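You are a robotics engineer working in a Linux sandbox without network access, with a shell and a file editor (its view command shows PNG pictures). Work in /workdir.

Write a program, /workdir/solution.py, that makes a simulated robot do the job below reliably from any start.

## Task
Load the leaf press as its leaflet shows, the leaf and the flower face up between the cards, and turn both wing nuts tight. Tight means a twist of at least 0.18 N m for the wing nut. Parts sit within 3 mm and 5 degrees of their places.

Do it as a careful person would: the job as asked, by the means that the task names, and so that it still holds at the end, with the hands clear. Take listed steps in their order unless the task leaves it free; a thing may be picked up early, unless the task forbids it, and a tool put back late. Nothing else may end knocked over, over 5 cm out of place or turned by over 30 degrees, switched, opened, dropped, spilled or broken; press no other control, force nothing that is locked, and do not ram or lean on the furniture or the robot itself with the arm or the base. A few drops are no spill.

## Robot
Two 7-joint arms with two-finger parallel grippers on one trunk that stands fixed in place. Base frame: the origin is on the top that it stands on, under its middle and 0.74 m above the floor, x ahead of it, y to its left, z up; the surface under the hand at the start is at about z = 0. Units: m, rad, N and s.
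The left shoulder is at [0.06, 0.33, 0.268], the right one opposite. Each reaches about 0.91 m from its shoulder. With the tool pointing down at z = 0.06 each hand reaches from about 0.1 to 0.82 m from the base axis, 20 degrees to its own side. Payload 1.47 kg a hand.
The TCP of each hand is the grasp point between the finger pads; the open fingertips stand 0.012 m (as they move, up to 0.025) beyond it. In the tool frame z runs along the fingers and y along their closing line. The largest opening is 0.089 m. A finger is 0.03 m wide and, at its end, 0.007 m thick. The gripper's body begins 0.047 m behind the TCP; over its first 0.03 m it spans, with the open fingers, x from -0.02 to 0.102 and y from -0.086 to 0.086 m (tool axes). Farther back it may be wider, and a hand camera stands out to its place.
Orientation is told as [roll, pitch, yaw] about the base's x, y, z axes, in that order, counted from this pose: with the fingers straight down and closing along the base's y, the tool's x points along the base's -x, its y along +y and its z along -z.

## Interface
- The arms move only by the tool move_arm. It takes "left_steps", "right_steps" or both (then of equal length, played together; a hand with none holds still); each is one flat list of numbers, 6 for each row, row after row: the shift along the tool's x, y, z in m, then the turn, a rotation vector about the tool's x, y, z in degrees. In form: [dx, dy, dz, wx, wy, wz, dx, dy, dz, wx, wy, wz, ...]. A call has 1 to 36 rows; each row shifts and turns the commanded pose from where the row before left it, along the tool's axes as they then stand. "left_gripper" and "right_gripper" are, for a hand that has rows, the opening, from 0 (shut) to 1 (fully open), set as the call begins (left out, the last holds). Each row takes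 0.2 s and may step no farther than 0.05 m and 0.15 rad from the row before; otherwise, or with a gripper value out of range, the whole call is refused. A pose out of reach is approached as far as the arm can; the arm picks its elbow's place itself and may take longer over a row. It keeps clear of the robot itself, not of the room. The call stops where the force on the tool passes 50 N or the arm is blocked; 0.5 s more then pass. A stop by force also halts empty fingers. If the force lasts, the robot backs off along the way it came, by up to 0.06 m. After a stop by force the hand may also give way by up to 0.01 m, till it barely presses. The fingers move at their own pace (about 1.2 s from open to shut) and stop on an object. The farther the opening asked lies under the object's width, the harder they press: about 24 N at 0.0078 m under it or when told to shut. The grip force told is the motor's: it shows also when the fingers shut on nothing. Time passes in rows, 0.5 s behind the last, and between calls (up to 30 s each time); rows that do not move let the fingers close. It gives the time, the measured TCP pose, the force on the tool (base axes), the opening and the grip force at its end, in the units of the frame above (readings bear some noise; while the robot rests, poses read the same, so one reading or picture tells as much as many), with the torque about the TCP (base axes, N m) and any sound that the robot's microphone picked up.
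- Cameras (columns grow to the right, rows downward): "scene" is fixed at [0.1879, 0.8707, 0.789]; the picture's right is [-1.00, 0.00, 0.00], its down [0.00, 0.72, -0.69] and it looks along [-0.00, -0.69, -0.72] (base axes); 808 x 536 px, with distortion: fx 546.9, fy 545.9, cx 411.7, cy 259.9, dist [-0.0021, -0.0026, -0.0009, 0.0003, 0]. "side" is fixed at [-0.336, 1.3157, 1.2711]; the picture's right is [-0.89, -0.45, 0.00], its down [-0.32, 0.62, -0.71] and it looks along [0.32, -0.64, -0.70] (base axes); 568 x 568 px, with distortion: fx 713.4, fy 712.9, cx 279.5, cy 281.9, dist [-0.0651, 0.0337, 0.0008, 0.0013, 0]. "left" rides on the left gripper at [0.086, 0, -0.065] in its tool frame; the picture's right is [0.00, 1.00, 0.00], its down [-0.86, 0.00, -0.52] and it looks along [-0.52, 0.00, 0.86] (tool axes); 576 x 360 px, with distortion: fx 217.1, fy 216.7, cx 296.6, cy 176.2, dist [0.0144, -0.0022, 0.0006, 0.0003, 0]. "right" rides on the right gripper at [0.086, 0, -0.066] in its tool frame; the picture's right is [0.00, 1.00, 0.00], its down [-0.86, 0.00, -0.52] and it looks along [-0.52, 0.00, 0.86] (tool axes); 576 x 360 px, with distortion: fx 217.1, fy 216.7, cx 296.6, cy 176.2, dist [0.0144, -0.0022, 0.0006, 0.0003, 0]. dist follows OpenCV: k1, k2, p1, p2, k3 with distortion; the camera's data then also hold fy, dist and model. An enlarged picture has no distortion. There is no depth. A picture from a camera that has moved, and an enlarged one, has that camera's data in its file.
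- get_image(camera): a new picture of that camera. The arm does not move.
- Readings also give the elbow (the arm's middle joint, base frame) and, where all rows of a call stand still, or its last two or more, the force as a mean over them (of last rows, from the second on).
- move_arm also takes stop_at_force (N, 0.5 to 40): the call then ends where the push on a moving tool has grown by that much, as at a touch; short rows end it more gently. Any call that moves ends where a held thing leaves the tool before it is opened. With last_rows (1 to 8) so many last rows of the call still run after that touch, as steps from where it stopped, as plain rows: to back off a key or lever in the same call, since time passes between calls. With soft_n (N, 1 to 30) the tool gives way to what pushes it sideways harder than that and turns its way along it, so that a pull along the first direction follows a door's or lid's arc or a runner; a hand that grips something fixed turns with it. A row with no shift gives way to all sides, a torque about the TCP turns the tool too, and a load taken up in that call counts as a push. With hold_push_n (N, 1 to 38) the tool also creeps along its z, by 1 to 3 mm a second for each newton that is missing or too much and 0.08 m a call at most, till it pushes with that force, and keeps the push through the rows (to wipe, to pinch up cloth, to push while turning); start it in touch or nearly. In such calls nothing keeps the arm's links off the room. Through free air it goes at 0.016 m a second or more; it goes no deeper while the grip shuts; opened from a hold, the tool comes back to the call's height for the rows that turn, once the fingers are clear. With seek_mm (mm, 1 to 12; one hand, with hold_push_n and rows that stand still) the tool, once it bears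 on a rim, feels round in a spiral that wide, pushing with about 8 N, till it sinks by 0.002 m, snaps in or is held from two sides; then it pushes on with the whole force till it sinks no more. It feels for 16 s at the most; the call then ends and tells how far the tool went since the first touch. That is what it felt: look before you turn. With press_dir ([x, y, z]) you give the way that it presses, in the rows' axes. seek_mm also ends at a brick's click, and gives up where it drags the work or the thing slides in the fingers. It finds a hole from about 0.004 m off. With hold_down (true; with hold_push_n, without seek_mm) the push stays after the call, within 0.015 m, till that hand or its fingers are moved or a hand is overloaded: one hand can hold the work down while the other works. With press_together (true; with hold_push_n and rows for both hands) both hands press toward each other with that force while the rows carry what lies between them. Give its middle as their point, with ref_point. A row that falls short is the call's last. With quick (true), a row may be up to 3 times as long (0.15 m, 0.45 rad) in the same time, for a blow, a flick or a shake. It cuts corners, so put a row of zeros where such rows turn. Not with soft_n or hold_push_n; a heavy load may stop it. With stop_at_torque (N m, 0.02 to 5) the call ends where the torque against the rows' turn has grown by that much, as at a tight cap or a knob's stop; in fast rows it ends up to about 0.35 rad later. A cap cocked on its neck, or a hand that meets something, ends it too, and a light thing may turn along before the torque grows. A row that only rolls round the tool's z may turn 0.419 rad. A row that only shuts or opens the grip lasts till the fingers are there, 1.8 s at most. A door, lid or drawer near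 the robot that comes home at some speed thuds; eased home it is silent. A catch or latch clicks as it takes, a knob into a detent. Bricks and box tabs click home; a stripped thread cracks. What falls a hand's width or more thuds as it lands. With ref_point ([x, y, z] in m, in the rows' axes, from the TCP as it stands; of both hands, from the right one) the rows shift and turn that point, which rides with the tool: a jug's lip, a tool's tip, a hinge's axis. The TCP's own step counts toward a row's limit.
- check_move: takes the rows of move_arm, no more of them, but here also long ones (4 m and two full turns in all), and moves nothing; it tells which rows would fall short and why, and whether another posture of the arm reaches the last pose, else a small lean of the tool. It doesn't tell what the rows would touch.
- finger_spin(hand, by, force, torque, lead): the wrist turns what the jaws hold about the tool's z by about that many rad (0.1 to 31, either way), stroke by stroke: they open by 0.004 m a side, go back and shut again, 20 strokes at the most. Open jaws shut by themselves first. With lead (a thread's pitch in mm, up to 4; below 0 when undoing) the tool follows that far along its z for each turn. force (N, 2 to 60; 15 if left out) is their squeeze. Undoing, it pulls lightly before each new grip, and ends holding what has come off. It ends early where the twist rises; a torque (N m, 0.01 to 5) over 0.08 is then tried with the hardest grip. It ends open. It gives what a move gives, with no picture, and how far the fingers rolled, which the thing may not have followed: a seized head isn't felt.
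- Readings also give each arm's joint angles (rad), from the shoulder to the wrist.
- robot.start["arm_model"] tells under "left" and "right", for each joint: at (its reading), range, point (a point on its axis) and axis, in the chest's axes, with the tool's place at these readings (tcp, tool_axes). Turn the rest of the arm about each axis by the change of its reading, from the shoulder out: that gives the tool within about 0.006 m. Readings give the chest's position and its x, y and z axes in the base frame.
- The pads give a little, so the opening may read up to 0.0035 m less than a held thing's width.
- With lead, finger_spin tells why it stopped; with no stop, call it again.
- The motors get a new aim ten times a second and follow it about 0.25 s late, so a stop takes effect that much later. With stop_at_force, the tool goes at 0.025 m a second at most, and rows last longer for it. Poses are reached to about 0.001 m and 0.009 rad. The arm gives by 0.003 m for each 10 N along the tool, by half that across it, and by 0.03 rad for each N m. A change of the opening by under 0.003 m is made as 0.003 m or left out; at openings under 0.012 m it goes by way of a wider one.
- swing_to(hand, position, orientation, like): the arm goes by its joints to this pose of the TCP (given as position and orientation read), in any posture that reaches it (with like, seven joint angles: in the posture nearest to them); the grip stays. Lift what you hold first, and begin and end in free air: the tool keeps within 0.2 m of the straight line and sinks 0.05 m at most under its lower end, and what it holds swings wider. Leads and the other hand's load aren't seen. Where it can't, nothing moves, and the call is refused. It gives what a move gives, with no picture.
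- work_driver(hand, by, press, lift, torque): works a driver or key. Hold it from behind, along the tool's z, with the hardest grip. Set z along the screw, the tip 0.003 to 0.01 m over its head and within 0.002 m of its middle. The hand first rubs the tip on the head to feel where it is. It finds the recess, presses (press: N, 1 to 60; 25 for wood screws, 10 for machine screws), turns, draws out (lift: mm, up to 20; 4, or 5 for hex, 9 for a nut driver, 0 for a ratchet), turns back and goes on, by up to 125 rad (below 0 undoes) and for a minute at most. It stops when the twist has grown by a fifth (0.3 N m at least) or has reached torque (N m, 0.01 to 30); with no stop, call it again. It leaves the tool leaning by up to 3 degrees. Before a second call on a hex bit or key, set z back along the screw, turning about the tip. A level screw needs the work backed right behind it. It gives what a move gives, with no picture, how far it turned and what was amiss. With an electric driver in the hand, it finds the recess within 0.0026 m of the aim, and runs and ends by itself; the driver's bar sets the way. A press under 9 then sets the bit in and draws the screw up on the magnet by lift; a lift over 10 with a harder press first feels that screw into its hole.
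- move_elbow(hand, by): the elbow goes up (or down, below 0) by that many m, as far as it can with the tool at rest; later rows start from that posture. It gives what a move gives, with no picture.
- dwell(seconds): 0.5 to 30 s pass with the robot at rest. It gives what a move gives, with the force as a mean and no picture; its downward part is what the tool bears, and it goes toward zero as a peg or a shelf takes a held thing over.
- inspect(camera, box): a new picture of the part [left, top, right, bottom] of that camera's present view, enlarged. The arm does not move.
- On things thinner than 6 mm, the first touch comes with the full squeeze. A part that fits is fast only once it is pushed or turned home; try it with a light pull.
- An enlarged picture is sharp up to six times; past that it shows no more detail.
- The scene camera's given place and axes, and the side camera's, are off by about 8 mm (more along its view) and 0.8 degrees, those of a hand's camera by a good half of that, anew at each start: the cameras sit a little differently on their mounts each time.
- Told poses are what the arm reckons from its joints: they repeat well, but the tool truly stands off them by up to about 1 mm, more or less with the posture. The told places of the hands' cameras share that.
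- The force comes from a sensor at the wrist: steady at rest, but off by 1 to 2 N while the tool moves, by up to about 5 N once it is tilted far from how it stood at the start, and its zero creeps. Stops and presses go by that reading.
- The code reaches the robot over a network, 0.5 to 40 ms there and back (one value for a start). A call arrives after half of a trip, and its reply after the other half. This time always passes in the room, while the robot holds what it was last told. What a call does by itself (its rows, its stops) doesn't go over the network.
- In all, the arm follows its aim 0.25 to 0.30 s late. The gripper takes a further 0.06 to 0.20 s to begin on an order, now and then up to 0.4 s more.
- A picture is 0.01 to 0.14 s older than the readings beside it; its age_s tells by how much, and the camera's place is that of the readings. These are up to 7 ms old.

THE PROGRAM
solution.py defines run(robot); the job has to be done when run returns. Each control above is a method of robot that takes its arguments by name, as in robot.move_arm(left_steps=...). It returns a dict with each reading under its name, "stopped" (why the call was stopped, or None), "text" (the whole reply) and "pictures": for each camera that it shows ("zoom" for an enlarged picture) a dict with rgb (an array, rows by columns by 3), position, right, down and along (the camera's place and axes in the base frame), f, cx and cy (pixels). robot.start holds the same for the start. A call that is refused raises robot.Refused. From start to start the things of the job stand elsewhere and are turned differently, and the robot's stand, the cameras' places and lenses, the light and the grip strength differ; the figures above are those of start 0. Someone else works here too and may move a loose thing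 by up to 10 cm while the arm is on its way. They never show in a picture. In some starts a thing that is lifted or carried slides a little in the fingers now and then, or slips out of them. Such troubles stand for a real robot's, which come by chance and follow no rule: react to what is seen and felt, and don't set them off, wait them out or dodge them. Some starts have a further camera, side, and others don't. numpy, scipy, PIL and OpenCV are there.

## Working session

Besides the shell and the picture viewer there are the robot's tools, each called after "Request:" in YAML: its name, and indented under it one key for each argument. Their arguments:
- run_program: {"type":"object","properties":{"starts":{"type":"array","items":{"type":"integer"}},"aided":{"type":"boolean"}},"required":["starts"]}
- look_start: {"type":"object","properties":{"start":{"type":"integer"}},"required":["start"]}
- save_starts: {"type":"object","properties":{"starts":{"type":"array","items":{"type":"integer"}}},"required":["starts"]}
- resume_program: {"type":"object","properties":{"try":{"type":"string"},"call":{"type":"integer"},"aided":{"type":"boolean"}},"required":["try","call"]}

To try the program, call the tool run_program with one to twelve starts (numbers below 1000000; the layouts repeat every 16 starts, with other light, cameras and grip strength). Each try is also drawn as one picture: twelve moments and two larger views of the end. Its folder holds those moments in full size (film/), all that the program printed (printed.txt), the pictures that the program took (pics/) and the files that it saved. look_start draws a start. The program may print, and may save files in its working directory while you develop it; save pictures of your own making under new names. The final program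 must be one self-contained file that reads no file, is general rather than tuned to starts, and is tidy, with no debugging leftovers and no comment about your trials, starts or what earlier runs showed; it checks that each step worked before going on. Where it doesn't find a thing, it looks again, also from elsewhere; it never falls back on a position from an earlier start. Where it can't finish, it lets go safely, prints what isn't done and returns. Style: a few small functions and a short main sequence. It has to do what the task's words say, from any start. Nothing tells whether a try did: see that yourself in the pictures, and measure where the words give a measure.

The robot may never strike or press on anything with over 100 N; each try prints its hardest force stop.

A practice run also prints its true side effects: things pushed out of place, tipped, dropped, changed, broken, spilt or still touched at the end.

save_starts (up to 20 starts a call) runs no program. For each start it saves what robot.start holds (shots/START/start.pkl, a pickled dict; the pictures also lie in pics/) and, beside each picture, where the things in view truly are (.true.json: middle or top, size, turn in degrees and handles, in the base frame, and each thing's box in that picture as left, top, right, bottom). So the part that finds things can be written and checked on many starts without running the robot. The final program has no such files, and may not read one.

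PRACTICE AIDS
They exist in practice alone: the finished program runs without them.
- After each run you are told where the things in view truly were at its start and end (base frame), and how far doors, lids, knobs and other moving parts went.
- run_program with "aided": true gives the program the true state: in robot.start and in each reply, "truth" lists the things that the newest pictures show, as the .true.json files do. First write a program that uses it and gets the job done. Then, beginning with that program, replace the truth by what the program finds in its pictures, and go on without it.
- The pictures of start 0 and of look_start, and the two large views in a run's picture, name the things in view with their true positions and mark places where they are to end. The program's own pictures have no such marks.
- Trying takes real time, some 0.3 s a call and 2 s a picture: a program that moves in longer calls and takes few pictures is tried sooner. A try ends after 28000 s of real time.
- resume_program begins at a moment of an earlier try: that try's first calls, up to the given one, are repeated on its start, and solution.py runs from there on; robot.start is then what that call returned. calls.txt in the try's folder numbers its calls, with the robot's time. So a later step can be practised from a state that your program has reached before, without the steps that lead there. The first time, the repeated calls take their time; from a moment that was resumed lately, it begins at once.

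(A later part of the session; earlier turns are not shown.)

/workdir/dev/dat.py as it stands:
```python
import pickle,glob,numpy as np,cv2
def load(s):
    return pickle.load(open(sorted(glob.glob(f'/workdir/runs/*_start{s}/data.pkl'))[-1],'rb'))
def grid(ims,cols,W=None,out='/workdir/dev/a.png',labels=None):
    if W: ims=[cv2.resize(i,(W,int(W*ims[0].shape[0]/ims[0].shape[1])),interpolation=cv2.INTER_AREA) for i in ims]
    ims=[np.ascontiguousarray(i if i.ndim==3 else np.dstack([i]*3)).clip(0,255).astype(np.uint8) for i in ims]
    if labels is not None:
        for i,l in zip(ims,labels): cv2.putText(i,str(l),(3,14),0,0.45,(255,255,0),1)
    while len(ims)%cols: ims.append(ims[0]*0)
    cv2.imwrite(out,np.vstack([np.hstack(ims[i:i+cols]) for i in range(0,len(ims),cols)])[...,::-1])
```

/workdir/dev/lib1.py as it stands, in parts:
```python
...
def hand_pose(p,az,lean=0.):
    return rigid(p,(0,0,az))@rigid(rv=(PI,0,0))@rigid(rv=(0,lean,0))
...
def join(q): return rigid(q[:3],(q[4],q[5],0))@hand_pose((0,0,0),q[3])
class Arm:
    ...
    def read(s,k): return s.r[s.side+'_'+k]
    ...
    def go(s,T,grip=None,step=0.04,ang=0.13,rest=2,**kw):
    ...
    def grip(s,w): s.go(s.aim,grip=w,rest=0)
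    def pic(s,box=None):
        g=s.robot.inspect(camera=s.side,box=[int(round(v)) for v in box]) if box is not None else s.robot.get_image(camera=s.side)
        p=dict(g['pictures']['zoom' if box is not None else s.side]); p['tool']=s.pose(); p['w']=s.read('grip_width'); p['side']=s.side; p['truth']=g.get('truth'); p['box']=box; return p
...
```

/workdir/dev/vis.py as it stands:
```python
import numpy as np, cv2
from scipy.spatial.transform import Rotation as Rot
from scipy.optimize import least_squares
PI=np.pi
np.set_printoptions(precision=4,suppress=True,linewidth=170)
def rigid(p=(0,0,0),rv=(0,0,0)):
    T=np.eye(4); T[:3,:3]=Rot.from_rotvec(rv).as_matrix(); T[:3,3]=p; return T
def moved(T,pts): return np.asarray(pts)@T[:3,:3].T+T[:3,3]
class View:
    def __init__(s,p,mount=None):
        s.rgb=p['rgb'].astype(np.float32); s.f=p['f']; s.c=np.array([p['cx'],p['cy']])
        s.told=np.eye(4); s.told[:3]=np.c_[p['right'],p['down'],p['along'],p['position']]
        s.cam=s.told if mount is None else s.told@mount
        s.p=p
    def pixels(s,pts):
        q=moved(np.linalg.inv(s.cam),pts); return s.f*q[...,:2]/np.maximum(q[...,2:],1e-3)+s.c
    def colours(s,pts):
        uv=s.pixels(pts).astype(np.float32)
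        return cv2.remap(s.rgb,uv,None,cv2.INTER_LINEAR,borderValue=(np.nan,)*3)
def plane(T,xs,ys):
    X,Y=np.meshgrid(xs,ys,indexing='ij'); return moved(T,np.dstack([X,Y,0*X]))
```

View /workdir/dev/a.png

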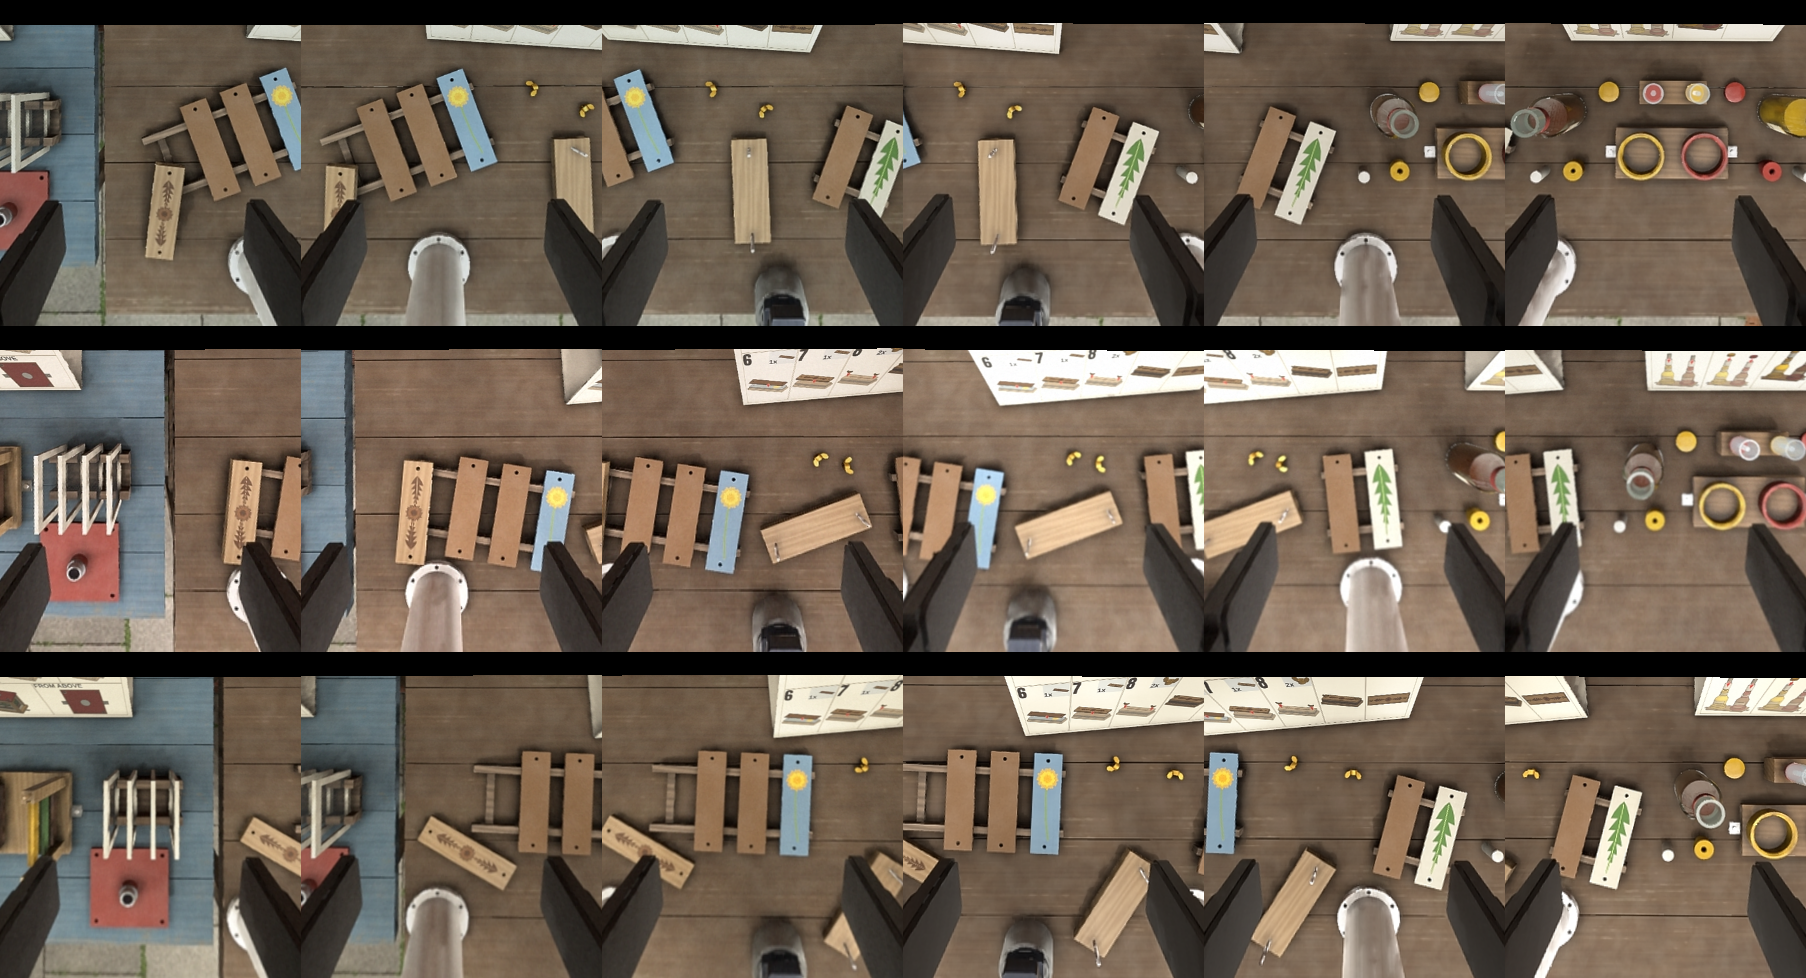

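```bash
cd /workdir/dev; cat >> vis.py <<'E'
def wrap(a): return (a+PI)%(2*PI)-PI
def flat(x,y,z,yaw): return rigid((x,y,z),(0,0,yaw))
def yaw_of(T): return np.arctan2(T[1,0],T[0,0])
LAYER=(0.2,0.056); BASE=(0.21,0.072)
def inflow(rgb,blur,soft):
    """Convergence of the brightness gradient's direction: summed over a shape, how well it is a bright patch."""
    gx,gy=np.gradient(cv2.GaussianBlur(np.log(rgb.sum(-1)+30),None,blur))
    n=np.sqrt(gx*gx+gy*gy+soft**2)
    gx,gy=np.nan_to_num(gx/n),np.nan_to_num(gy/n)
    return -(np.gradient(gx,axis=0)+np.gradient(gy,axis=1))
def outlines(view,size,centre,reach,z,res=0.0025,least=0.55):
    axis=np.arange(-reach-0.12,reach+0.12,res)
    flow=inflow(view.colours(plane(rigid((*centre[:2],z)),axis,axis)),1.3,0.025)
    k=np.arange(-int(0.115/res),int(0.115/res)+1)*res; X,Y=np.meshgrid(k,k,indexing='ij')
    yaws=np.arange(0,PI,PI/60); score=[]
    for a in yaws:
        u,v=X*np.cos(a)+Y*np.sin(a),Y*np.cos(a)-X*np.sin(a)
        shape=np.clip(np.minimum(size[0]/2-abs(u),size[1]/2-abs(v))/res+0.5,0,1)
        score.append(cv2.filter2D(flow,-1,shape.astype(np.float32),borderType=cv2.BORDER_CONSTANT))
    score=np.array(score)*res/(2*sum(size)); best=score.max(0)
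    peaks=np.argwhere((best>least)&(best==cv2.dilate(best,np.ones((17,17)))))
    return sorted([(best[i,j],flat(centre[0]+axis[i],centre[1]+axis[j],z,yaws[score[:,i,j].argmax()])) for i,j in peaks],key=lambda c:-c[0])
def edges(view,T,size,reach):
    """rays (camera frame) through the edge points found near the outline, with each one's line."""
    eye=moved(np.linalg.inv(T),view.cam[:3,3]); rays=[];lines=[]; total=0
    off=np.arange(-reach,reach+1e-6,0.0002)
    for ax,sg in((0,1),(0,-1),(1,1),(1,-1)):
        half=size[ax]/2; along=np.linspace(-1,1,30 if ax else 14)*(size[1-ax]/2-0.004)
        if sg*eye[ax]>half+0.15*eye[2]: continue
        P=np.zeros((len(along),len(off),3)); P[...,ax]=sg*(half+off); P[...,1-ax]=along[:,None]
        c=cv2.GaussianBlur(view.colours(moved(T,P)),(9,1),1.5)
        g=np.linalg.norm(np.gradient(c,axis=1),axis=2); g=np.where(np.isnan(g).any(1)[:,None],0,g)
        k=g.argmax(1); top=g.max(1)
        w=np.maximum(g-0.5*top[:,None],0)*(abs(np.arange(len(off))-k[:,None])<8)
        ok=(top>1.0)&(k>1)&(k<len(off)-2)
        pts=(P*w[...,None]).sum(1)[ok]/w.sum(1)[ok,None]
        rays.append(moved(np.linalg.inv(view.cam)@T,pts)); lines+= [[sg*(ax==0),sg*(ax==1),half]]*ok.sum(); total+=len(along)
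    return np.vstack(rays),np.array(lines).reshape(-1,3),total
def misfit(cam,T,rays,lines):
    C=np.linalg.inv(T)@cam; d=rays@C[:3,:3].T
    hit=C[:2,3]-d[:,:2]*(C[2,3]/d[:,2:])
    return ((hit*lines[:,:2]).sum(1)-lines[:,2])*1e3
def fit(view,T,size,free=(0,1,5),reaches=(0.007,0.003,0.002)):
    free=list(free)
    for reach in reaches:
        rays,lines,total=edges(view,T,size,reach)
        def pose(v):
            d=np.zeros(6); d[free]=v; return T@rigid(d[:3]*1e-3,d[3:]*1e-2)
        r=least_squares(lambda v:misfit(view.cam,pose(v),rays,lines),np.zeros(len(free)),loss='cauchy',f_scale=reach*150)
        T=pose(r.x)
    return T,(abs(r.fun)<0.6).sum()/total,np.median(abs(r.fun))
def calibrate(views,T):
    obs=[]
    for v in views:
        c=outlines(v,LAYER,T[:3,3],0.03,0.018); c=min(c,key=lambda c:np.linalg.norm(c[1][:2,3]-T[:2,3]))[1]
        P,q,m=fit(v,c,LAYER,range(6)); obs.append(edges(v,P,LAYER,0.002)[:2]+(P,))
    def res(x):
        M=rigid(x[:3]*1e-3,x[3:6]*1e-2); C=T@flat(x[6]*1e-3,x[7]*1e-3,0,x[8]*1e-2)
        out=[misfit(v.told@M,C@(np.eye(4) if P[:3,0]@T[:3,0]>0 else flat(0,0,0,PI)),r,l) for v,(r,l,P) in zip(views,obs)]
        return np.concatenate(out+[x[:3]/30,x[3:6]/5])
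    x=least_squares(res,np.zeros(9),loss='soft_l1',f_scale=0.3).x
    return rigid(x[:3]*1e-3,x[3:6]*1e-2),x,np.percentile(abs(res(x)),[50,90])
E
cat > t3.py <<'E'
from dat import *
from vis import *
import time,pickle
mounts={}
for s in range(16,32):
    d=load(s)
    for i,side in enumerate(('left','right')):
        V=[View(p) for p in d['cal'][i]]; c=V[0].p['tool'][:3,3]
        t=min([t for t in V[0].p['truth'] if t['name']=='corrugated card'],key=lambda t:np.linalg.norm(np.array(t['centre'][:2])-c[:2]))
        T=flat(*t['centre'][:2],0.018,np.radians(t['yaw']))
        try:
            M,x,e=calibrate(V,T); M2,x2,e2=calibrate([V[0],V[2],V[4]],T)
        except Exception as ex: print(s,side,ex); continue
        mounts[s,side]=M
        print(s,side[0],x.round(2),e.round(2),(x2-x)[:6].round(2))
pickle.dump(mounts,open('mounts.pkl','wb'))
E
time python t3.py
```

```text
16 l [-1.21  2.69 -0.83  0.08 -0.41  0.63 -1.59 -0.33  0.14] [0.12 0.31] [ 2.97 -0.91  0.01 -0.29 -1.38  0.62]
16 r [ 4.07  4.75 -2.44  1.07  0.59 -0.8   0.58 -0.07  1.18] [0.08 0.29] [-1.7  -0.69 -0.05 -0.25  0.84 -0.52]
17 l [ 4.88  2.09 10.73  0.34 -0.3   0.71  0.82 -0.57 -0.85] [0.1 0.3] [-2.18 -1.12 -0.08 -0.37  1.2  -0.89]
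17 r [ 0.43  2.21  5.2  -0.66  1.23  0.32  0.82  0.52  0.83] [0.08 0.21] [ 1.68 -0.35 -0.01 -0.14 -0.86  0.49]
18 l [ 1.28 -2.2   4.16  0.25  0.27  0.65  0.25  0.69  0.13] [0.09 0.24] [ 0.83 -0.43 -0.1  -0.15 -0.39  0.14]
18 r [-0.32 -0.94  5.78  0.2  -0.73  0.95 -1.46 -0.25 -1.85] [0.11 0.32] [-0.51  0.64  0.05  0.24  0.3  -0.2 ]
19 l [-0.47 -1.46 -1.65  0.   -0.31  0.08  0.51  0.79 -0.24] [0.09 0.28] [ 1.9  -0.38  0.09 -0.12 -0.97  0.67]
19 r [-2.8   1.94  0.75  0.05 -0.12  0.58 -0.43  0.83 -0.82] [0.08 0.24] [-0.97 -1.24  0.1  -0.43  0.46 -0.25]
20 l [ 0.99 -1.48 -5.15 -0.02  0.25  0.38 -0.3  -0.07 -0.92] [0.15 0.4 ] [ 0.1  -1.91  0.25 -0.66 -0.01 -0.09]
20 r [ 0.33  1.66  3.13  0.42  0.42 -1.09 -0.88  0.32  0.03] [0.13 0.66] [ 22.94   2.38   1.93   0.95 -11.83   7.36]
21 l [ 0.91 -2.35 -0.83 -0.55 -0.2   0.61 -0.63  0.6  -0.1 ] [0.08 0.26] [-1.97 -0.56 -0.14 -0.19  0.99 -0.66]
21 r [ 1.97 -6.85  2.03 -0.92 -0.12  0.71 -0.15 -0.37  0.05] [0.11 0.24] [-1.16 -0.17 -0.   -0.04  0.53 -0.23]
22 l [-2.26 -3.83  6.25 -0.58  0.41 -1.47 -0.18 -0.25  1.2 ] [0.1  0.25] [ 1.12  0.26  0.14  0.09 -0.51  0.14]
22 r [-2.44  2.93  8.82 -0.26  0.07 -0.49  1.25  0.27  0.53] [0.11 0.28] [ 0.04 -1.46  0.03 -0.51 -0.05  0.13]
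23 l [-0.83 -1.1  -1.64  0.45  0.51  0.01 -0.78 -0.11 -0.63] [0.11 0.28] [-0.53 -1.67  0.21 -0.58  0.22 -0.02]
23 r [ 0.69 -6.64 10.36 -1.9  -1.05  0.2   0.03  0.2  -1.12] [0.11 0.32] [ 1.02  0.84  0.12  0.31 -0.53  0.38]
24 l [ 2.85  3.8  -2.48  0.15 -1.17  1.09 -0.93  0.86 -1.16] [0.15 0.32] [ 0.37 -1.46  0.07 -0.52 -0.24  0.32]
24 r [ 1.11 -3.1   6.42  0.6  -0.1   0.65 -0.38 -0.79 -0.69] [0.14 0.41] [-1.68  0.11  0.32  0.08  0.88 -0.51]
25 l [-2.63 -0.49  1.03  1.19 -0.95 -0.79 -0.77  0.77 -0.91] [0.13 0.31] [-1.44 -0.8   0.1  -0.28  0.71 -0.41]
25 r [ 6.25 -2.74  1.18 -0.06 -0.27  0.16 -1.04 -0.38 -1.65] [0.08 0.24] [-0.4   0.43 -0.15  0.15  0.19 -0.07]
26 l [ 3.52 -1.85 -7.43  0.15  0.02  0.22  0.64 -0.82  0.44] [0.1  0.28] [-0.62 -0.92  0.16 -0.3   0.34 -0.33]
26 r [ 1.78  0.92  2.04  0.5  -0.98  0.82  0.16 -0.1  -0.28] [0.12 0.32] [-1.11 -0.84 -0.1  -0.31  0.62 -0.48]
27 l [ 5.59 -5.11  3.41 -0.85 -1.61  0.63  0.01  0.28 -1.2 ] [0.11 0.33] [-1.43  0.1   0.17  0.07  0.67 -0.28]
27 r [-3.4   0.76 -7.19 -0.75 -0.48 -0.1  -0.63  0.79 -0.19] [0.17 2.47] [ 67.41   7.17  18.94   1.73 -35.61  22.44]
28 l [ 2.01  0.78 -1.22  0.46 -1.23 -0.03 -0.36  0.68 -1.25] [0.13 0.29] [-0.42 -1.31  0.13 -0.49  0.18  0.01]
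28 r [ 0.46 -0.67  2.13 -0.39 -0.45  0.19 -0.91  0.25 -1.36] [0.09 0.23] [-0.51 -0.21 -0.09 -0.07  0.3  -0.25]
29 l [-1.83 -0.37  4.68 -0.47  0.06  0.56 -0.42  0.   -1.81] [0.08 0.2 ] [-1.39 -0.48  0.05 -0.19  0.68 -0.29]
29 r [ 1.8   1.46  2.85 -0.32  0.12  0.16 -0.85  0.11 -1.77] [0.1  0.28] [-1.02  0.38 -0.23  0.11  0.57 -0.49]
30 l [ 2.42  0.87  0.83  0.48 -0.32 -0.45 -0.55  0.2   0.04] [0.13 0.33] [ 0.26 -2.03  0.21 -0.72 -0.22  0.27]
30 r [-1.92 -6.01  2.21  0.9  -0.24  0.22  0.29  0.76  0.86] [0.09 0.25] [-0.11  0.03 -0.01  0.02  0.06 -0.01]
31 l [-2.79 -3.97 -6.21 -0.38  0.35  0.32 -0.69  0.38  0.7 ] [0.1  0.26] [-0.08 -1.31  0.24 -0.45  0.01  0.06]
31 r [ 1.38 -3.54 -6.21 -0.74 -0.81  1.56 -0.26  0.06 -0.23] [0.13 0.5 ] [-0.18  0.16 -0.05  0.04  0.09 -0.  ]
real	0m25.968s
user	0m25.789s
sys	0m0.220s
```

```bash
cd /workdir/dev; cat > t4.py <<'E'
from dat import *
from vis import *
import pickle
mounts=pickle.load(open('mounts.pkl','rb'))
for s,i in ((16,0),(17,0),(20,1),(27,1)):
    d=load(s); side=('left','right')[i]
    V=[View(p,mounts[s,side]) for p in d['cal'][i]]; c=V[0].p['tool'][:3,3]
    t=min([t for t in V[0].p['truth'] if t['name']=='corrugated card'],key=lambda t:np.linalg.norm(np.array(t['centre'][:2])-c[:2]))
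    T=flat(*t['centre'][:2],0.018,np.radians(t['yaw']))
    for v in V:
        P,q,m=fit(v,T,LAYER,range(6)); D=np.linalg.inv(T)@P
        P2,q2,m2=fit(v,T,LAYER); r,l,_=edges(v,P2,LAYER,0.002); e=misfit(v.cam,P2,r,l)
        print(s,(D[:3,3]*1e3).round(1),(Rot.from_matrix(D[:3,:3]).as_rotvec()*1e3).round(1),round(q,2),round(m,2),'sides',[np.median(e[(l[:,:2]==n).all(1)]).round(2) if (l[:,:2]==n).all(1).any() else None for n in([1,0],[-1,0],[0,1],[0,-1])],(np.linalg.inv(v.p['tool'])@v.told)[:3,3])
print(V[0].p['right'],V[0].p['position'],V[0].f,V[0].c, V[1].f,V[1].c)
grid([p['rgb'] for s,i in ((16,0),(27,1)) for p in load(s)['cal'][i]],5,384)
E
python t4.py | sed 's/np.float64//g'
```

```text
16 [-1.6 -0.2  0.5] [-7.9 -2.4  1.5] 1.0 0.06 sides [(0.12), (0.12), (0.09), (0.09)] [ 0.0859 -0.0001 -0.0666]
16 [-1.4 -0.5  0.1] [12.3 -0.5  2. ] 1.0 0.08 sides [(-0.05), (-0.08), (0.02), (0.02)] [ 0.0859 -0.0001 -0.0663]
16 [-1.2 -0.3  0.3] [-4.5  2.   1.9] 0.81 0.06 sides [None, (0.03), (0.05), (0.03)] [ 0.0859 -0.     -0.0664]
16 [-1.7 -0.3  0.1] [0.5 2.  1.4] 1.0 0.06 sides [(0.03), (0.05), (-0.0), None] [ 0.0866  0.0007 -0.0659]
16 [-1.2 -0.4 -0. ] [2.2 5.2 1.6] 1.0 0.06 sides [(-0.25), (-0.21), (0.02), (0.0)] [ 0.087  -0.0001 -0.066 ]
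17 [ 0.4 -0.5 -0.1] [ 3.7 -5.3 -8.6] 1.0 0.06 sides [(-0.25), (-0.26), (0.01), (0.03)] [ 0.086   0.0007 -0.0659]
17 [ 0.7 -0.6  0.1] [ 1.8 -1.8 -9.2] 0.84 0.06 sides [None, (0.01), (0.04), (0.03)] [ 0.086   0.0006 -0.0665]
17 [ 1.2 -0.6  0.5] [12.7 -0.4 -9. ] 0.8 0.04 sides [None, (-0.01), (0.07), (0.05)] [ 0.0864  0.0006 -0.0664]
17 [ 0.4 -0.9  0.1] [ 0.7 -5.  -8.1] 1.0 0.04 sides [(0.06), (0.07), (0.01), None] [ 0.0873  0.0005 -0.0663]
17 [ 0.9 -0.5  0.4] [-7.3  0.  -8.7] 1.0 0.05 sides [(0.19), (0.21), (0.11), (0.07)] [ 0.0864 -0.0007 -0.0664]
20 [-0.8  0.7  1.4] [-92.5   0.5  -0.5] 0.99 0.09 sides [(-0.03), (-0.55), (0.01), (0.05)] [ 0.0857 -0.0001 -0.0662]
20 [-0.9  0.3  0.1] [ 5.  -8.1  0. ] 0.99 0.07 sides [(-0.69), (-0.12), (0.05), (0.02)] [ 0.0858 -0.0002 -0.0663]
20 [0.1 0.3 0.3] [13.5 -2.7  0. ] 0.8 0.07 sides [None, (0.02), (0.03), (0.03)] [ 0.0857  0.0004 -0.0661]
20 [-0.3  0.4  0.5] [ 5.8  9.3 -1.7] 1.0 0.06 sides [(0.28), (0.2), None, (0.0)] [ 0.0864 -0.0009 -0.0665]
20 [-0.6  0.3  0. ] [1.7 8.9 0.2] 1.0 0.05 sides [(-0.56), (-0.19), (-0.0), (0.01)] [ 0.087   0.0001 -0.0665]
27 [-0.9  0.6  0.1] [-1.3 -5.2 -1.9] 1.0 0.07 sides [(-0.2), (-0.21), (0.01), (0.02)] [ 0.086   0.0001 -0.0664]
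27 [-0.6  0.9 -0.1] [ 0.8 -0.3 -2.7] 0.98 0.1 sides [(-0.13), (-0.12), (-0.01), (-0.0)] [ 0.086  -0.0002 -0.0664]
27 [0.  0.8 0.7] [-1.3  3.  -1.9] 0.82 0.06 sides [None, (-0.0), (0.08), (0.1)] [ 0.0859  0.0001 -0.0664]
27 [-0.9  0.7 -0.3] [-3.1  4.9 -3.6] 1.0 0.04 sides [(-0.16), (-0.15), None, (0.01)] [ 0.0864 -0.0007 -0.0665]
27 [-0.5  0.5  0.3] [-5.   7.4 -3.1] 1.0 0.09 sides [(-0.16), (-0.2), (0.12), (0.1)] [ 0.0868 -0.0002 -0.0665]
[ 0.1018 -0.9949 -0.0005] [ 0.3271 -0.2613  0.2167] 325.4 [300.7 262.6] 217.7 [294.9 175.7]
```

View /workdir/dev/a.png

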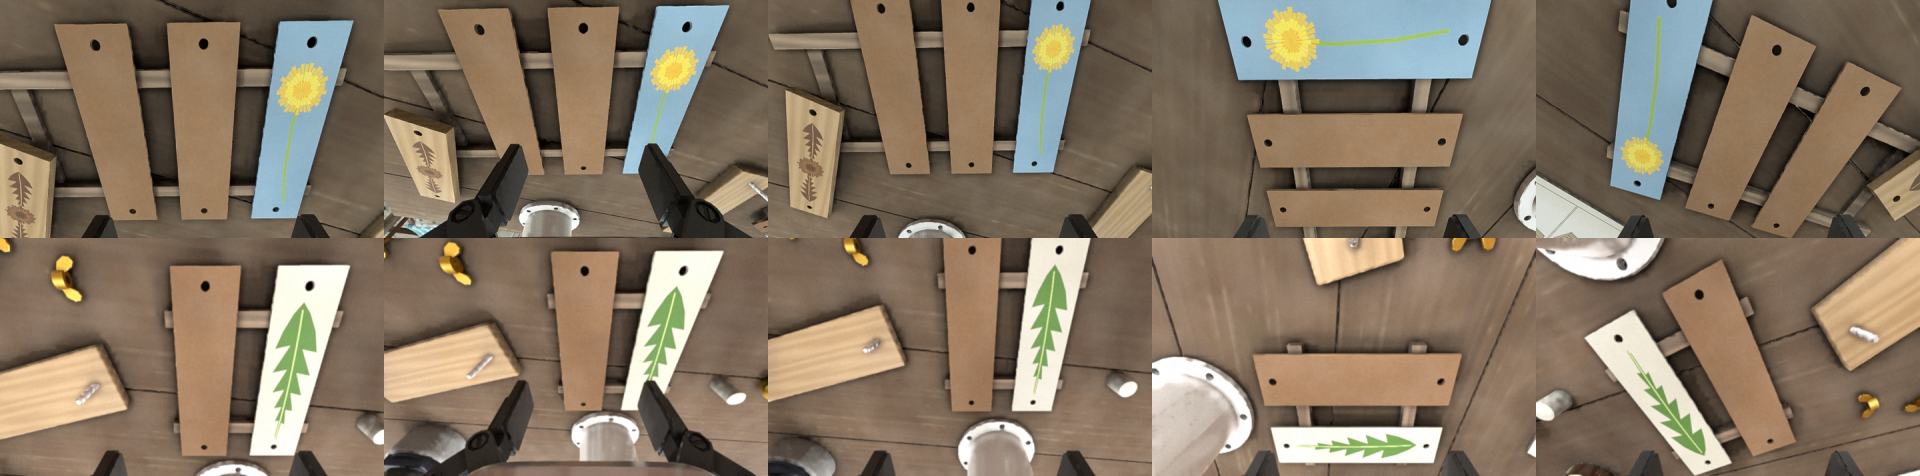

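```bash
cd /workdir; cat dev/lib1.py > solution.py; cat >> solution.py <<'E'
def run(robot):
    L,R=Arm(robot,'left'),Arm(robot,'right')
    for a in (L,R):
        T=a.aim.copy(); T[2,3]=0.35; a.go(T); a.go(hand_pose([0.285,a.sign*0.72,0.35],a.sign*1.0))
    a=L; a.go(hand_pose([0.3,0.06,0.2],0))
    def rel(p):
        C=np.eye(4); C[:3]=np.c_[p['right'],p['down'],p['along'],p['position']]; D=np.linalg.inv(a.pose())@C
        return np.r_[D[:3,3]*1e3,Rot.from_matrix(D[:3,:3]).as_rotvec()*1e3].round(1)
    for az in (0,-1.57,-3.0):
        a.go(hand_pose([0.216,0.057,0.15],az)); z=a.pic([0,0,576,360]); print('zoom',rel(z))
        a.r=robot.dwell(seconds=0.5); print(' after dwell',rel(z)); print(' full',rel(a.pic()))
    rng=np.random.default_rng(0)
    for k in range(6):
        T=hand_pose([0.216+rng.normal()*0.02,0.057+rng.normal()*0.02,0.1],rng.normal()*0.3); a.go(T); out=[]
        for i in range(4):
            E=a.pose(); e=np.r_[(E[:3,3]-T[:3,3])*1e3,Rot.from_matrix(E[:3,:3]@T[:3,:3].T).as_rotvec()*1e3]; out.append(str(e.round(1)))
            a.aim=E; a.go(T)
        print(' '.join(out))
    # move the base
    T=hand_pose([0.216,0.057,0.1],np.radians(2)); a.go(T); T[2,3]=0.025; a.go(T); a.grip(0.066); print(a.read('grip_width'),a.read('gripper_force'),a.read('contact_force'))
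    T[2,3]=0.035; a.go(T); a.r=robot.dwell(seconds=1); print(a.read('contact_force'))
    a.go(hand_pose([0.28,0.09,0.035],np.radians(-35))); a.go(hand_pose([0.28,0.09,0.0255],np.radians(-35))); a.grip(0.089); a.go(hand_pose([0.28,0.09,0.2],np.radians(-35)))
E
```

```text
(no output)
```

Request:
run_program:
  starts: [0]
  aided: true

```text
start 0: the program ran to its end; ended at 82 s after 56 calls; force stops 0; side effects: none; picture: runs/014_start0/film.png
truly, at the start (base frame, m): press base middle [0.216, 0.057, 0.027], turned 2.0 degrees; corrugated card middle [0.33, 0.353, 0.016], turned 20.0 degrees; leaf blotter middle [0.254, -0.208, 0.016], turned -21.0 degrees; corrugated card middle [0.3, 0.433, 0.016], turned 20.0 degrees; flower blotter middle [0.359, 0.272, 0.016], turned 20.0 degrees; corrugated card middle [0.285, -0.127, 0.016], turned -21.0 degrees; top board middle [0.176, 0.526, 0.018], turned 174.0 degrees; wing nut middle [0.423, 0.137, 0.007], turned -157.0 degrees; wing nut middle [0.378, 0.027, 0.007], turned -50.0 degrees; leaf press leaflet middle [0.608, 0.136, 0.133], turned -94.0 degrees; long slatted rest middle [0.315, 0.393, 0.007], turned -70.0 degrees; short slatted rest middle [0.269, -0.167, 0.007], turned -111.0 degrees; mesh screen middle [0.357, 0.761, 0.06], turned 0.0 degrees; mesh screen middle [0.357, 0.797, 0.06], turned 0.0 degrees
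truly, at the end (base frame, m): press base middle [0.216, 0.057, 0.027], turned 2.0 degrees; corrugated card middle [0.33, 0.353, 0.016], turned 20.0 degrees; leaf blotter middle [0.254, -0.208, 0.016], turned -21.0 degrees; corrugated card middle [0.3, 0.433, 0.016], turned 20.0 degrees; flower blotter middle [0.359, 0.272, 0.016], turned 20.0 degrees; corrugated card middle [0.285, -0.127, 0.016], turned -21.0 degrees; top board middle [0.176, 0.526, 0.018], turned 174.0 degrees; wing nut middle [0.423, 0.137, 0.007], turned -157.0 degrees; wing nut middle [0.378, 0.027, 0.007], turned -50.0 degrees; flower brew flagon middle [0.377, -0.805, 0.068], turned -90.0 degrees; red airlock middle [0.417, -0.552, 0.051], turned -90.0 degrees; short slatted rest middle [0.269, -0.167, 0.007], turned -111.0 degrees; leaf press leaflet middle [0.608, 0.136, 0.133], turned -94.0 degrees; airlock block middle [0.417, -0.59, 0.017], turned -90.0 degrees; long slatted rest middle [0.315, 0.393, 0.007], turned -70.0 degrees; airlock leaflet middle [0.621, -0.59, 0.133], turned -90.0 degrees
zoom [  85.9   -0.3  -65.4 -427.6 -425.6 1528.6]
 after dwell [  85.7   -0.5  -65.4 -426.8 -424.8 1528.8]
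 full [  85.7   -0.4  -65.4 -427.  -425.  1529.1]
zoom [  85.2   -0.   -65.1 -425.  -424.9 1529.5]
 after dwell [  85.3    0.1  -65.2 -425.  -424.9 1529.5]
 full [  85.2   -0.   -65.2 -425.  -424.7 1528.9]
zoom [  85.7    0.3  -65.1 -423.7 -427.3 1528.3]
 after dwell [  85.8    0.6  -65.  -423.4 -427.9 1530.3]
 full [  85.7    0.5  -65.1 -423.5 -428.  1529.5]
[ 0.4  0.5 -0.4  5.9  1.1  1.5] [ 0.3 -0.6  0.7 -3.3  1.4  1.5] [-0.8  0.3 -0.3 -3.3  1.4  1.5] [ 0.5 -0.5 -0.5 -3.3  1.4  1.5]
[-0.4 -0.1  0.4  4.9 -8.5 -1.9] [-0.1  0.1  0.3  3.   0.3 -1.9] [-0.2  0.3  0.3 -5.2  1.5 -1.9] [-0.1  0.1 -0.9  3.   0.3 -1.9]
[ 0.3  0.3  0.  -4.5  3.   3.5] [0.3 0.1 0.  4.7 3.1 3.5] [-0.7  0.3  0.   3.6 -6.9 -5.5] [ 0.5  0.2 -0.1 -5.5  3.2  3.5]
[-0.3 -0.3  0.3  2.1 -4.   3.2] [-0.2 -0.4  0.3  2.   5.  -5.8] [ 0.6 -0.2  0.  -7.  -3.1  3.2] [-0.4  0.6  0.   2.1 -4.   3.2]
[ 0.5 -0.1 -0.2  3.   2.1 -2.8] [-0.3 -0.2  0.   3.   2.1 -2.8] [ 0.1  0.4 -0.2 -2.4  2.   2.2] [ 0.1  0.4 -0.2 -2.4  2.   2.2]
[-0.5 -0.7  0.3 -0.3 -3.  -2.7] [ 0.5  0.5  0.1 -0.3 -3.  -2.7] [-0.3  0.1  0.2 -1.5  5.2 -0.7] [-0.4  0.2  0.1 -0.4 -4.  -0.7]
0.066 0.1 [-0.1, -0.2, 0.1]
[0.0, -0.1, 0.0]
```

```bash
cd /workdir/dev; cat > t5.py <<'E'
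from dat import *
from vis import *
import time,pickle
mounts={}; st={0:[],1:[]}
for s in range(16,32):
    d=load(s)
    for i,side in enumerate(('left','right')):
      for mode in (0,1):
        V=[View(p) for p in d['cal'][i]]; c=V[0].p['tool'][:3,3]
        if mode:
            M0=np.linalg.inv(V[0].p['tool'])@V[0].told
            for v in V: v.told=v.cam=v.p['tool']@M0
        t=min([t for t in V[0].p['truth'] if t['name']=='corrugated card'],key=lambda t:np.linalg.norm(np.array(t['centre'][:2])-c[:2]))
        T=flat(*t['centre'][:2],0.018,np.radians(t['yaw']))
        M,x,e=calibrate(V,T); M2,x2,e2=calibrate([V[0],V[1],V[3],V[4]],T)
        st[mode].append(np.r_[e,x[6:8],(x2-x)[:6]])
for m in st: a=np.array(st[m]); print(m,np.median(abs(a),0).round(2),abs(a).max(0).round(2))
E
python t5.py
```

```text
0 [0.11 0.29 0.6  0.35 0.55 0.19 0.02 0.09 0.33 0.54] [0.17 2.47 1.59 0.86 2.98 1.45 0.09 0.66 1.91 3.18]
1 [0.11 0.31 0.26 0.41 0.69 0.24 0.02 0.11 0.43 0.77] [0.18 2.45 1.18 0.78 2.5  1.13 0.07 0.5  1.62 2.61]
```

```bash
cd /workdir/dev; cat >> vis.py <<'E'
def feats(view,T):
    c=view.colours(plane(T,np.linspace(-0.07,0.07,57),np.linspace(-0.024,0.024,25)))
    rim=np.nanmedian(c[:,[0,1,-2,-1]],(0,1)); mid=np.nanmedian(c[:,10:15],(0,1))
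    ink=np.nan_to_num(np.linalg.norm(c-rim,axis=2)>0.25*rim.mean()).sum(1)
    return rim,mid,ink.mean()/25,(ink@np.linspace(-1,1,57))/max(ink.sum(),1)
E
cat > t6.py <<'E'
from dat import *
from vis import *
import time,pickle
from lay import things
mounts=pickle.load(open('mounts.pkl','rb'))
N={'press base':'base','corrugated card':'card','leaf blotter':'leaf','flower blotter':'flower','top board':'board'}
rows=[];miss=[]
for s in range(16,32):
    d=load(s); tr={(t['name'],round(t['centre'][0],2),round(t['centre'][1],2)):t for p in d['survey'] for t in p['truth'] if t['name'] in N}; tr=list(tr.values())
    for i,p in enumerate(d['survey']):
        v=View(p)
        for size in (LAYER,BASE):
            for sc,T in outlines(v,size,(0.3,v.cam[1,3]),0.25,0.017,least=0.45):
                P,q,m=fit(v,T,size,(0,1,2,4,5),(0.007,0.004))
                t=min(tr,key=lambda t:np.linalg.norm(np.array(t['centre'][:2])-T[:2,3])); e=np.linalg.norm(np.array(t['centre'][:2])-T[:2,3]); ey=abs(wrap(2*(yaw_of(T)-np.radians(t['yaw'])))/2)
                name=N[t['name']] if e<0.025 and ey<0.15 else 'none'
                rim,mid,ink,head=feats(v,T)
                rows.append((s,i,name,size==BASE,sc,q,e,ey,P[2,3],*rim,*mid,ink,head*np.sign(T[0,0]),tr.index(t)))
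pickle.dump(rows,open('rows.pkl','wb'))
E
time python t6.py 2>&1 | tail -3; cat > t7.py <<'E'
import pickle,numpy as np
np.set_printoptions(precision=2,suppress=True,linewidth=170)
R=pickle.load(open('rows.pkl','rb'))
for name in ('card','leaf','flower','board','base','none'):
    for b in (False,True):
        rr=[r for r in R if r[2]==name and r[3]==b]
        if not rr: continue
        best={}
        for r in rr:
            k=(r[0],r[-1]) if name!='none' else id(r)
            if k not in best or r[4]>best[k][4]: best[k]=r
        a=np.array([r[4:-1] for r in best.values()],float)
        F=np.c_[a[:,0],a[:,1],a[:,2]*1e3,a[:,4]*1e3,a[:,7]/a[:,5],a[:,9]/a[:,8],a[:,8:11].sum(1)/a[:,5:8].sum(1),a[:,11],a[:,12]]
        print(name,b,len(a),'\n  min',np.nanmin(F,0),'\n  max',np.nanmax(F,0))
E
echo "score q err z b/r midg/r mid/rim ink head"; python t7.py
```

```text
  return _methods._mean(a, axis=axis, dtype=dtype,
numpy/_core/_methods.py:144: RuntimeWarning: invalid value encountered in scalar divide
  ret = ret.dtype.type(ret / rcount)
score q err z b/r midg/r mid/rim ink head
card False 48 
  min [ 0.9   0.    0.3  10.83  0.53  0.72  0.98  0.   -0.94] 
  max [  0.96   0.98  12.92 391.5    0.65   0.81   1.01   0.02   0.54]
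card True 48 
  min [  0.47   0.     2.06 -13.8    0.52   0.72   1.02   0.06  -0.36] 
  max [  0.75   0.72  20.72 418.82   0.65   0.81   1.11   0.29   0.36]
leaf False 16 
  min [ 0.96  0.    1.4  14.33  0.83  1.16  0.57  0.33  0.21] 
  max [  0.98   1.    11.2  394.08   0.97   1.27   0.67   0.38   0.27]
leaf True 16 
  min [ 0.6   0.    2.8   4.15  0.69  0.96  0.66  0.45 -0.11] 
  max [  0.8    0.55  18.01 396.33   0.95   1.21   1.99   0.95   0.12]
flower False 16 
  min [ 0.96  0.    0.51 11.89  1.21  1.11  0.95  0.19  0.58] 
  max [  0.97   0.95   8.29 391.19   1.39   1.21   0.99   0.23   0.73]
flower True 16 
  min [ 0.55  0.    5.06 -7.85  0.72  1.13  0.98  0.23 -0.01] 
  max [  0.8    0.81  18.58 391.83   1.27   1.23   1.34   1.     0.68]
board False 16 
  min [ 0.82  0.    2.24 13.94  0.59  0.73  0.67  0.28 -0.02] 
  max [  0.98   1.    16.85 392.04   0.72   0.81   0.72   0.32   0.04]
board True 7 
  min [ 0.5   0.    1.72  6.    0.62  0.76  0.7   0.3  -0.04] 
  max [  0.78   0.98  17.91 412.77   0.72   0.86   1.65   0.89   0.02]
base False 16 
  min [ 0.55  0.    0.6  26.77  0.57  0.78  0.99  0.   -0.65] 
  max [  0.73   0.95  12.55 397.     0.72   0.88   1.02   0.22   1.  ]
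base True 16 
  min [ 0.94  0.    0.64 10.1   0.62  0.8   0.99  0.   -0.  ] 
  max [  0.98   0.93  10.64 397.78   0.72   0.88   1.     0.02   1.  ]
none False 2069 
  min [    0.45     0.      25.03 -1213.32     0.44     0.53     0.22     0.      -1.  ] 
  max [   0.79    1.    694.53 1360.88    1.41    1.36    3.63    1.      1.  ]
none True 1668 
  min [   0.45    0.     25.   -438.12    0.42    0.54    0.32    0.     -1.  ] 
  max [  0.78   1.   623.53 595.22   1.38   1.34   4.72   1.     1.  ]
real	1m43.898s
user	1m42.373s
sys	0m1.664s
```

```bash
cd /workdir/dev; cat >> vis.py <<'E'
def disc(view,p,radius,reach,res=0.0001,sign=1):
    axis=np.arange(-reach-radius-0.001,reach+radius+0.001,res)
    flow=inflow(view.colours(plane(rigid(p),axis,axis)),1.5,0.02)
    k=np.arange(-int(radius/res)-2,int(radius/res)+3)
    shape=np.clip(radius/res-np.hypot(k,k[:,None])+0.5,0,1).astype(np.float32)
    score=sign*cv2.filter2D(flow,-1,shape,borderType=cv2.BORDER_CONSTANT)*res/(2*PI*radius)
    i,j=np.unravel_index(score.argmax(),score.shape)
    return np.add(p,(axis[i],axis[j],0)),score[i,j]
E
cat > t8.py <<'E'
from dat import *
from vis import *
import pickle
mounts=pickle.load(open('mounts.pkl','rb'))
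for s in range(16,32):
    if s==28: continue
    d=load(s); p=d['base'][0]; v=View(p,mounts[s,p['side']])
    sc,T=outlines(v,BASE,p['tool'][:3,3],0.03,0.016)[0]
    if T[:3,0]@p['tool'][:3,0]<0: T=T@flat(0,0,0,PI)
    P,q,m=fit(v,T,BASE,(0,1,2,5)); r,l,_=edges(v,P,BASE,0.002); e=misfit(v.cam,P,r,l)
    v2=View(d['base'][1],mounts[s,p['side']]); g=moved(P,[0.085,0,0]); g[2]=0.054
    rs=[disc(v2,g,r,0.004) for r in (0.0018,0.002,0.0022)]; k=np.argmax([r[1] for r in rs])
    out=f"{s} base {sc:.2f} {q:.2f} z {P[2,3]*1e3:.1f} {[float(np.median(e[(l[:,:2]==n).all(1)]).round(2)) for n in([1,0],[0,1])]} stud {(moved(np.linalg.inv(P),rs[k][0])*1e3).round(1)[:2]} {[round(float(r[1]),2) for r in rs]}"
    p=d['cal'][0][1]; v=View(p,mounts[s,'left']); sc,T=min(outlines(v,LAYER,p['tool'][:3,3],0.02,0.018),key=lambda c:np.linalg.norm(c[1][:2,3]-p['tool'][:2,3]))
    if T[:3,0]@p['tool'][:3,0]<0: T=T@flat(0,0,0,PI)
    P,q,m=fit(v,T,LAYER); rs=[disc(v,moved(P,[0.085,0,0]),r,0.003,sign=-1) for r in (0.0034,0.0036,0.0038,0.004,0.0042)]; k=np.argmax([r[1] for r in rs])
    out+=f" hole {(moved(np.linalg.inv(P),rs[k][0])*1e3).round(1)[:2]} {k}"
    if d['board']:
        p=d['board'][0]; v=View(p,mounts[s,p['side']]); t=[t for t in p['truth'] if t['name']=='top board'][0]
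        c=[(sc,T) for z in (0.012,0.024,0.036) for sc,T in outlines(v,LAYER,p['tool'][:3,3],0.02,z) if np.linalg.norm(T[:2,3]-p['tool'][:2,3])<0.03]; sc,T=max(c,key=lambda c:c[0])
        P,q,m=fit(v,T,LAYER,range(6)); C=moved(P,[0,0,-0.006])
        out+=f" board {sc:.2f} {q:.2f} err {((C-t['centre'])*1e3).round(1)} pitch/roll {np.degrees(P[2,:2]).round(1)} true {t['tilt']}"
    print(out)
E
python t8.py
```

```text
16 base 0.80 1.00 z 15.2 [-0.03, -0.0] stud [86.2  0.2] [0.9, 0.98, 0.84] hole [85.9 -0. ] 1 board 0.85 1.00 err [-0.5 -0.4  0.3] pitch/roll [-6.8 -0.3] true 7
17 base 0.77 0.82 z 15.4 [nan, 0.01] stud [85.4 -0.9] [0.91, 0.99, 0.92] hole [85.9  0. ] 1 board 0.80 0.64 err [-7.4 -5.3 -1.8] pitch/roll [-0.7 -0.3] true 5
18 base 0.78 0.99 z 14.9 [-0.01, -0.02] stud [85.8 -0. ] [0.89, 0.98, 0.78] hole [86.3  0.1] 1 board 0.84 1.00 err [ 0.6  1.  -0.2] pitch/roll [-0.1 -0.1] true 0
19 base 0.83 0.98 z 15.3 [-0.01, 0.02] stud [86.2 -0.1] [0.93, 0.99, 0.91] hole [85.7  0. ] 0 board 0.85 0.90 err [-1.9 -2.2  0.2] pitch/roll [-2.2  3.9] true 6
20 base 0.80 0.98 z 15.3 [-0.03, 0.05] stud [86.2 -0.4] [0.9, 0.98, 0.88] hole [86.   0.1] 0 board 0.86 1.00 err [-0.4  0.1  1. ] pitch/roll [4.1 3. ] true 6
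21 base 0.81 0.97 z 15.6 [-0.0, 0.01] stud [86.1 -0.3] [0.86, 0.98, 0.83] hole [86. -0.] 1 board 0.85 0.97 err [ 0.2 -0.1  1. ] pitch/roll [ -1.3 -13.1] true 14
22 base 0.80 0.98 z 15.3 [0.02, -0.04] stud [86.4 -0.1] [0.91, 0.98, 0.82] hole [85.9  0. ] 0 board 0.77 0.64 err [ 0.4 -0.3 -5.7] pitch/roll [2.3 0.1] true 9
23 base 0.81 0.98 z 15.5 [-0.02, 0.05] stud [86.1 -0.2] [0.93, 0.99, 0.92] hole [85.9  0.1] 0 board 0.86 0.68 err [-0.8  0.8 -8.3] pitch/roll [-1.   4.6] true 7
24 base 0.78 0.98 z 15.2 [-0.06, 0.12] stud [86.  -0.2] [0.93, 0.99, 0.94] hole [85.9 -0.1] 0 board 0.93 1.00 err [-0.4  0.8  0.8] pitch/roll [0.5 0.4] true 0
25 base 0.80 0.99 z 15.2 [-0.02, 0.03] stud [85.6 -1.4] [0.91, 0.98, 0.84] hole [85.6  0.1] 1 board 0.83 1.00 err [-1.  -0.1  1.2] pitch/roll [0.1 1.5] true 0
26 base 0.93 1.00 z 15.3 [-0.02, 0.04] stud [89.3 -0.7] [0.51, 0.43, 0.4] hole [86.   0.1] 0 board 0.94 1.00 err [ 0.9 -0.8  0.7] pitch/roll [-0.2  0.3] true 0
27 base 0.80 0.99 z 15.4 [-0.01, 0.01] stud [86.1 -0.3] [0.91, 0.99, 0.89] hole [85.9 -0.1] 1
29 base 0.81 0.99 z 15.0 [-0.0, -0.0] stud [85.8 -0.3] [0.84, 0.96, 0.7] hole [86.1 -0.1] 1 board 0.85 1.00 err [ 0.4 -0.5 -0. ] pitch/roll [-0.1  0.3] true 0
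30 base 0.80 0.99 z 15.3 [-0.03, 0.07] stud [86.1 -0.3] [0.93, 0.99, 0.93] hole [85.8 -0. ] 0 board 0.78 0.61 err [ -9.6 -12.3  -3.9] pitch/roll [ 1.3 -2.2] true 7
31 base 0.89 0.98 z 15.3 [-0.04, 0.07] stud [85.6 -0.5] [0.91, 0.99, 0.89] hole [85.9  0. ] 0 board 0.98 1.00 err [-1.1 -0.4  0.5] pitch/roll [-4.  -2.4] true 4
numpy/_core/fromnumeric.py:3860: RuntimeWarning: Mean of empty slice.
  return _methods._mean(a, axis=axis, dtype=dtype,
numpy/_core/_methods.py:144: RuntimeWarning: invalid value encountered in scalar divide
  ret = ret.dtype.type(ret / rcount)
```

```bash
cd /workdir; python -c "
import pickle,numpy as np
s=pickle.load(open('shots/0/start.pkl','rb'))
m=s['arm_model']; print(m['left']['range']); print(m['left']['at']); print(np.round(m['left']['point'],3).tolist()); print({k:(v if not hasattr(v,'shape') or v.size<9 else v.shape) for k,v in s['pictures']['left'].items()})
for k in range(16):
    s=pickle.load(open(f'shots/{k}/start.pkl','rb')); print(k,s['left_position'],s['right_position'],s['left_orientation'],s['left_joint angles'][6],s['right_joint angles'][6],s['arm_model']['left']['point'][0],s['pictures']['left']['rgb'].shape, round(s['pictures']['left']['f']))
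"
```

```text
[[-3.05433, 3.05433], [-2.02458, 2.05949], [-3.05433, 3.05433], [-0.05236, 3.15905], [-3.05433, 3.05433], [-1.65806, 3.10669], [-3.05433, 3.05433]]
[-1.09624, -0.31137, 0.69988, 2.00887, 0.20159, 1.37776, 2.68083]
[[0.06, 0.33, 0.0], [0.06, 0.33, 0.0], [0.019, 0.25, 0.279], [0.066, 0.269, 0.291], [0.388, 0.41, 0.3], [0.388, 0.41, 0.3], [0.456, 0.444, 0.203]]
{'position': array([0.37  , 0.4447, 0.3868]), 'right': array([ 1.9e-03,  1.0e+00, -5.0e-04]), 'down': array([ 0.8562, -0.0014,  0.5166]), 'along': array([ 0.5166, -0.0015, -0.8562]), 'f': 217.1, 'cx': 296.6, 'cy': 176.2, 'fy': 216.7, 'dist': array([ 0.0144, -0.0022,  0.0006,  0.0003,  0.    ]), 'model': 'radial', 'age_s': 0.113, 'rgb': (360, 576, 3)}
0 [0.4557, 0.4443, 0.3215] [0.5367, 0.0186, 0.2434] [0.0, 0.0, -0.002] 2.681 -2.421 [0.06, 0.33, 0.0] (360, 576, 3) 217
1 [0.3813, 0.0898, 0.2875] [0.3718, -0.2754, 0.3182] [0.0, -0.002, -0.002] -2.457 -2.426 [0.06, 0.33, 0.0] (360, 576, 3) 217
2 [0.4628, -0.0002, 0.2726] [0.2572, -0.6785, 0.2746] [0.0, 0.0, 0.0] -2.429 1.946 [0.06, 0.33, 0.0] (360, 576, 3) 217
3 [0.3853, 0.0689, 0.2811] [0.4076, -0.2192, 0.2908] [0.0, 0.0, 0.0] -2.463 -2.405 [0.06, 0.33, 0.0] (360, 576, 3) 217
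4 [0.0683, 0.7305, 0.2851] [0.4586, 0.0646, 0.2506] [0.0, 0.0, 0.0] 1.599 -2.339 [0.06, 0.33, 0.0] (360, 576, 3) 217
5 [0.4625, 0.0041, 0.3248] [0.3782, -0.2662, 0.3046] [0.0, 0.0, -0.002] -2.435 -2.423 [0.06, 0.33, 0.0] (360, 576, 3) 217
6 [0.3777, 0.3911, 0.3203] [0.4622, -0.0226, 0.2992] [0.0, 0.0, -0.001] 2.754 -2.471 [0.06, 0.33, 0.0] (360, 576, 3) 217
7 [0.4042, 0.2272, 0.3409] [0.4518, -0.0993, 0.2443] [0.002, -0.002, 0.002] -2.363 -2.609 [0.06, 0.33, 0.0] (360, 576, 3) 217
8 [0.4105, 0.2141, 0.2817] [0.4222, -0.1902, 0.2438] [0.0, 0.0, 0.0] -2.719 -2.421 [0.06, 0.33, 0.0] (360, 576, 3) 217
9 [0.0691, 0.7302, 0.3472] [0.4613, 0.0336, 0.2394] [0.0, 0.0, -0.002] 1.599 -2.379 [0.06, 0.33, 0.0] (360, 576, 3) 217
10 [0.4574, -0.0721, 0.2197] [0.3443, -0.451, 0.2465] [0.0, 0.0, -0.002] -2.316 2.396 [0.06, 0.33, 0.0] (360, 576, 3) 217
11 [0.3838, 0.0773, 0.3464] [0.3886, -0.2508, 0.3216] [0.0, 0.0, 0.0] -2.47 -2.428 [0.06, 0.33, 0.0] (360, 576, 3) 217
12 [0.3848, -0.0746, 0.3436] [0.3701, -0.5232, 0.3189] [0.0, 0.0, 0.0] -2.238 2.436 [0.06, 0.33, 0.0] (360, 576, 3) 217
13 [0.4607, 0.0425, 0.2687] [0.4168, -0.3337, 0.2466] [0.0, 0.002, -0.003] -2.517 2.714 [0.06, 0.33, 0.0] (360, 576, 3) 217
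14 [0.4206, 0.3108, 0.2637] [0.3893, -0.0428, 0.2834] [0.0, 0.0, 0.0] -2.745 -2.433 [0.06, 0.33, 0.0] (360, 576, 3) 217
15 [0.4265, 0.4, 0.2771] [0.4627, 0.0005, 0.3436] [0.0, 0.0, 0.0] 2.663 -2.431 [0.06, 0.33, 0.0] (360, 576, 3) 217
```

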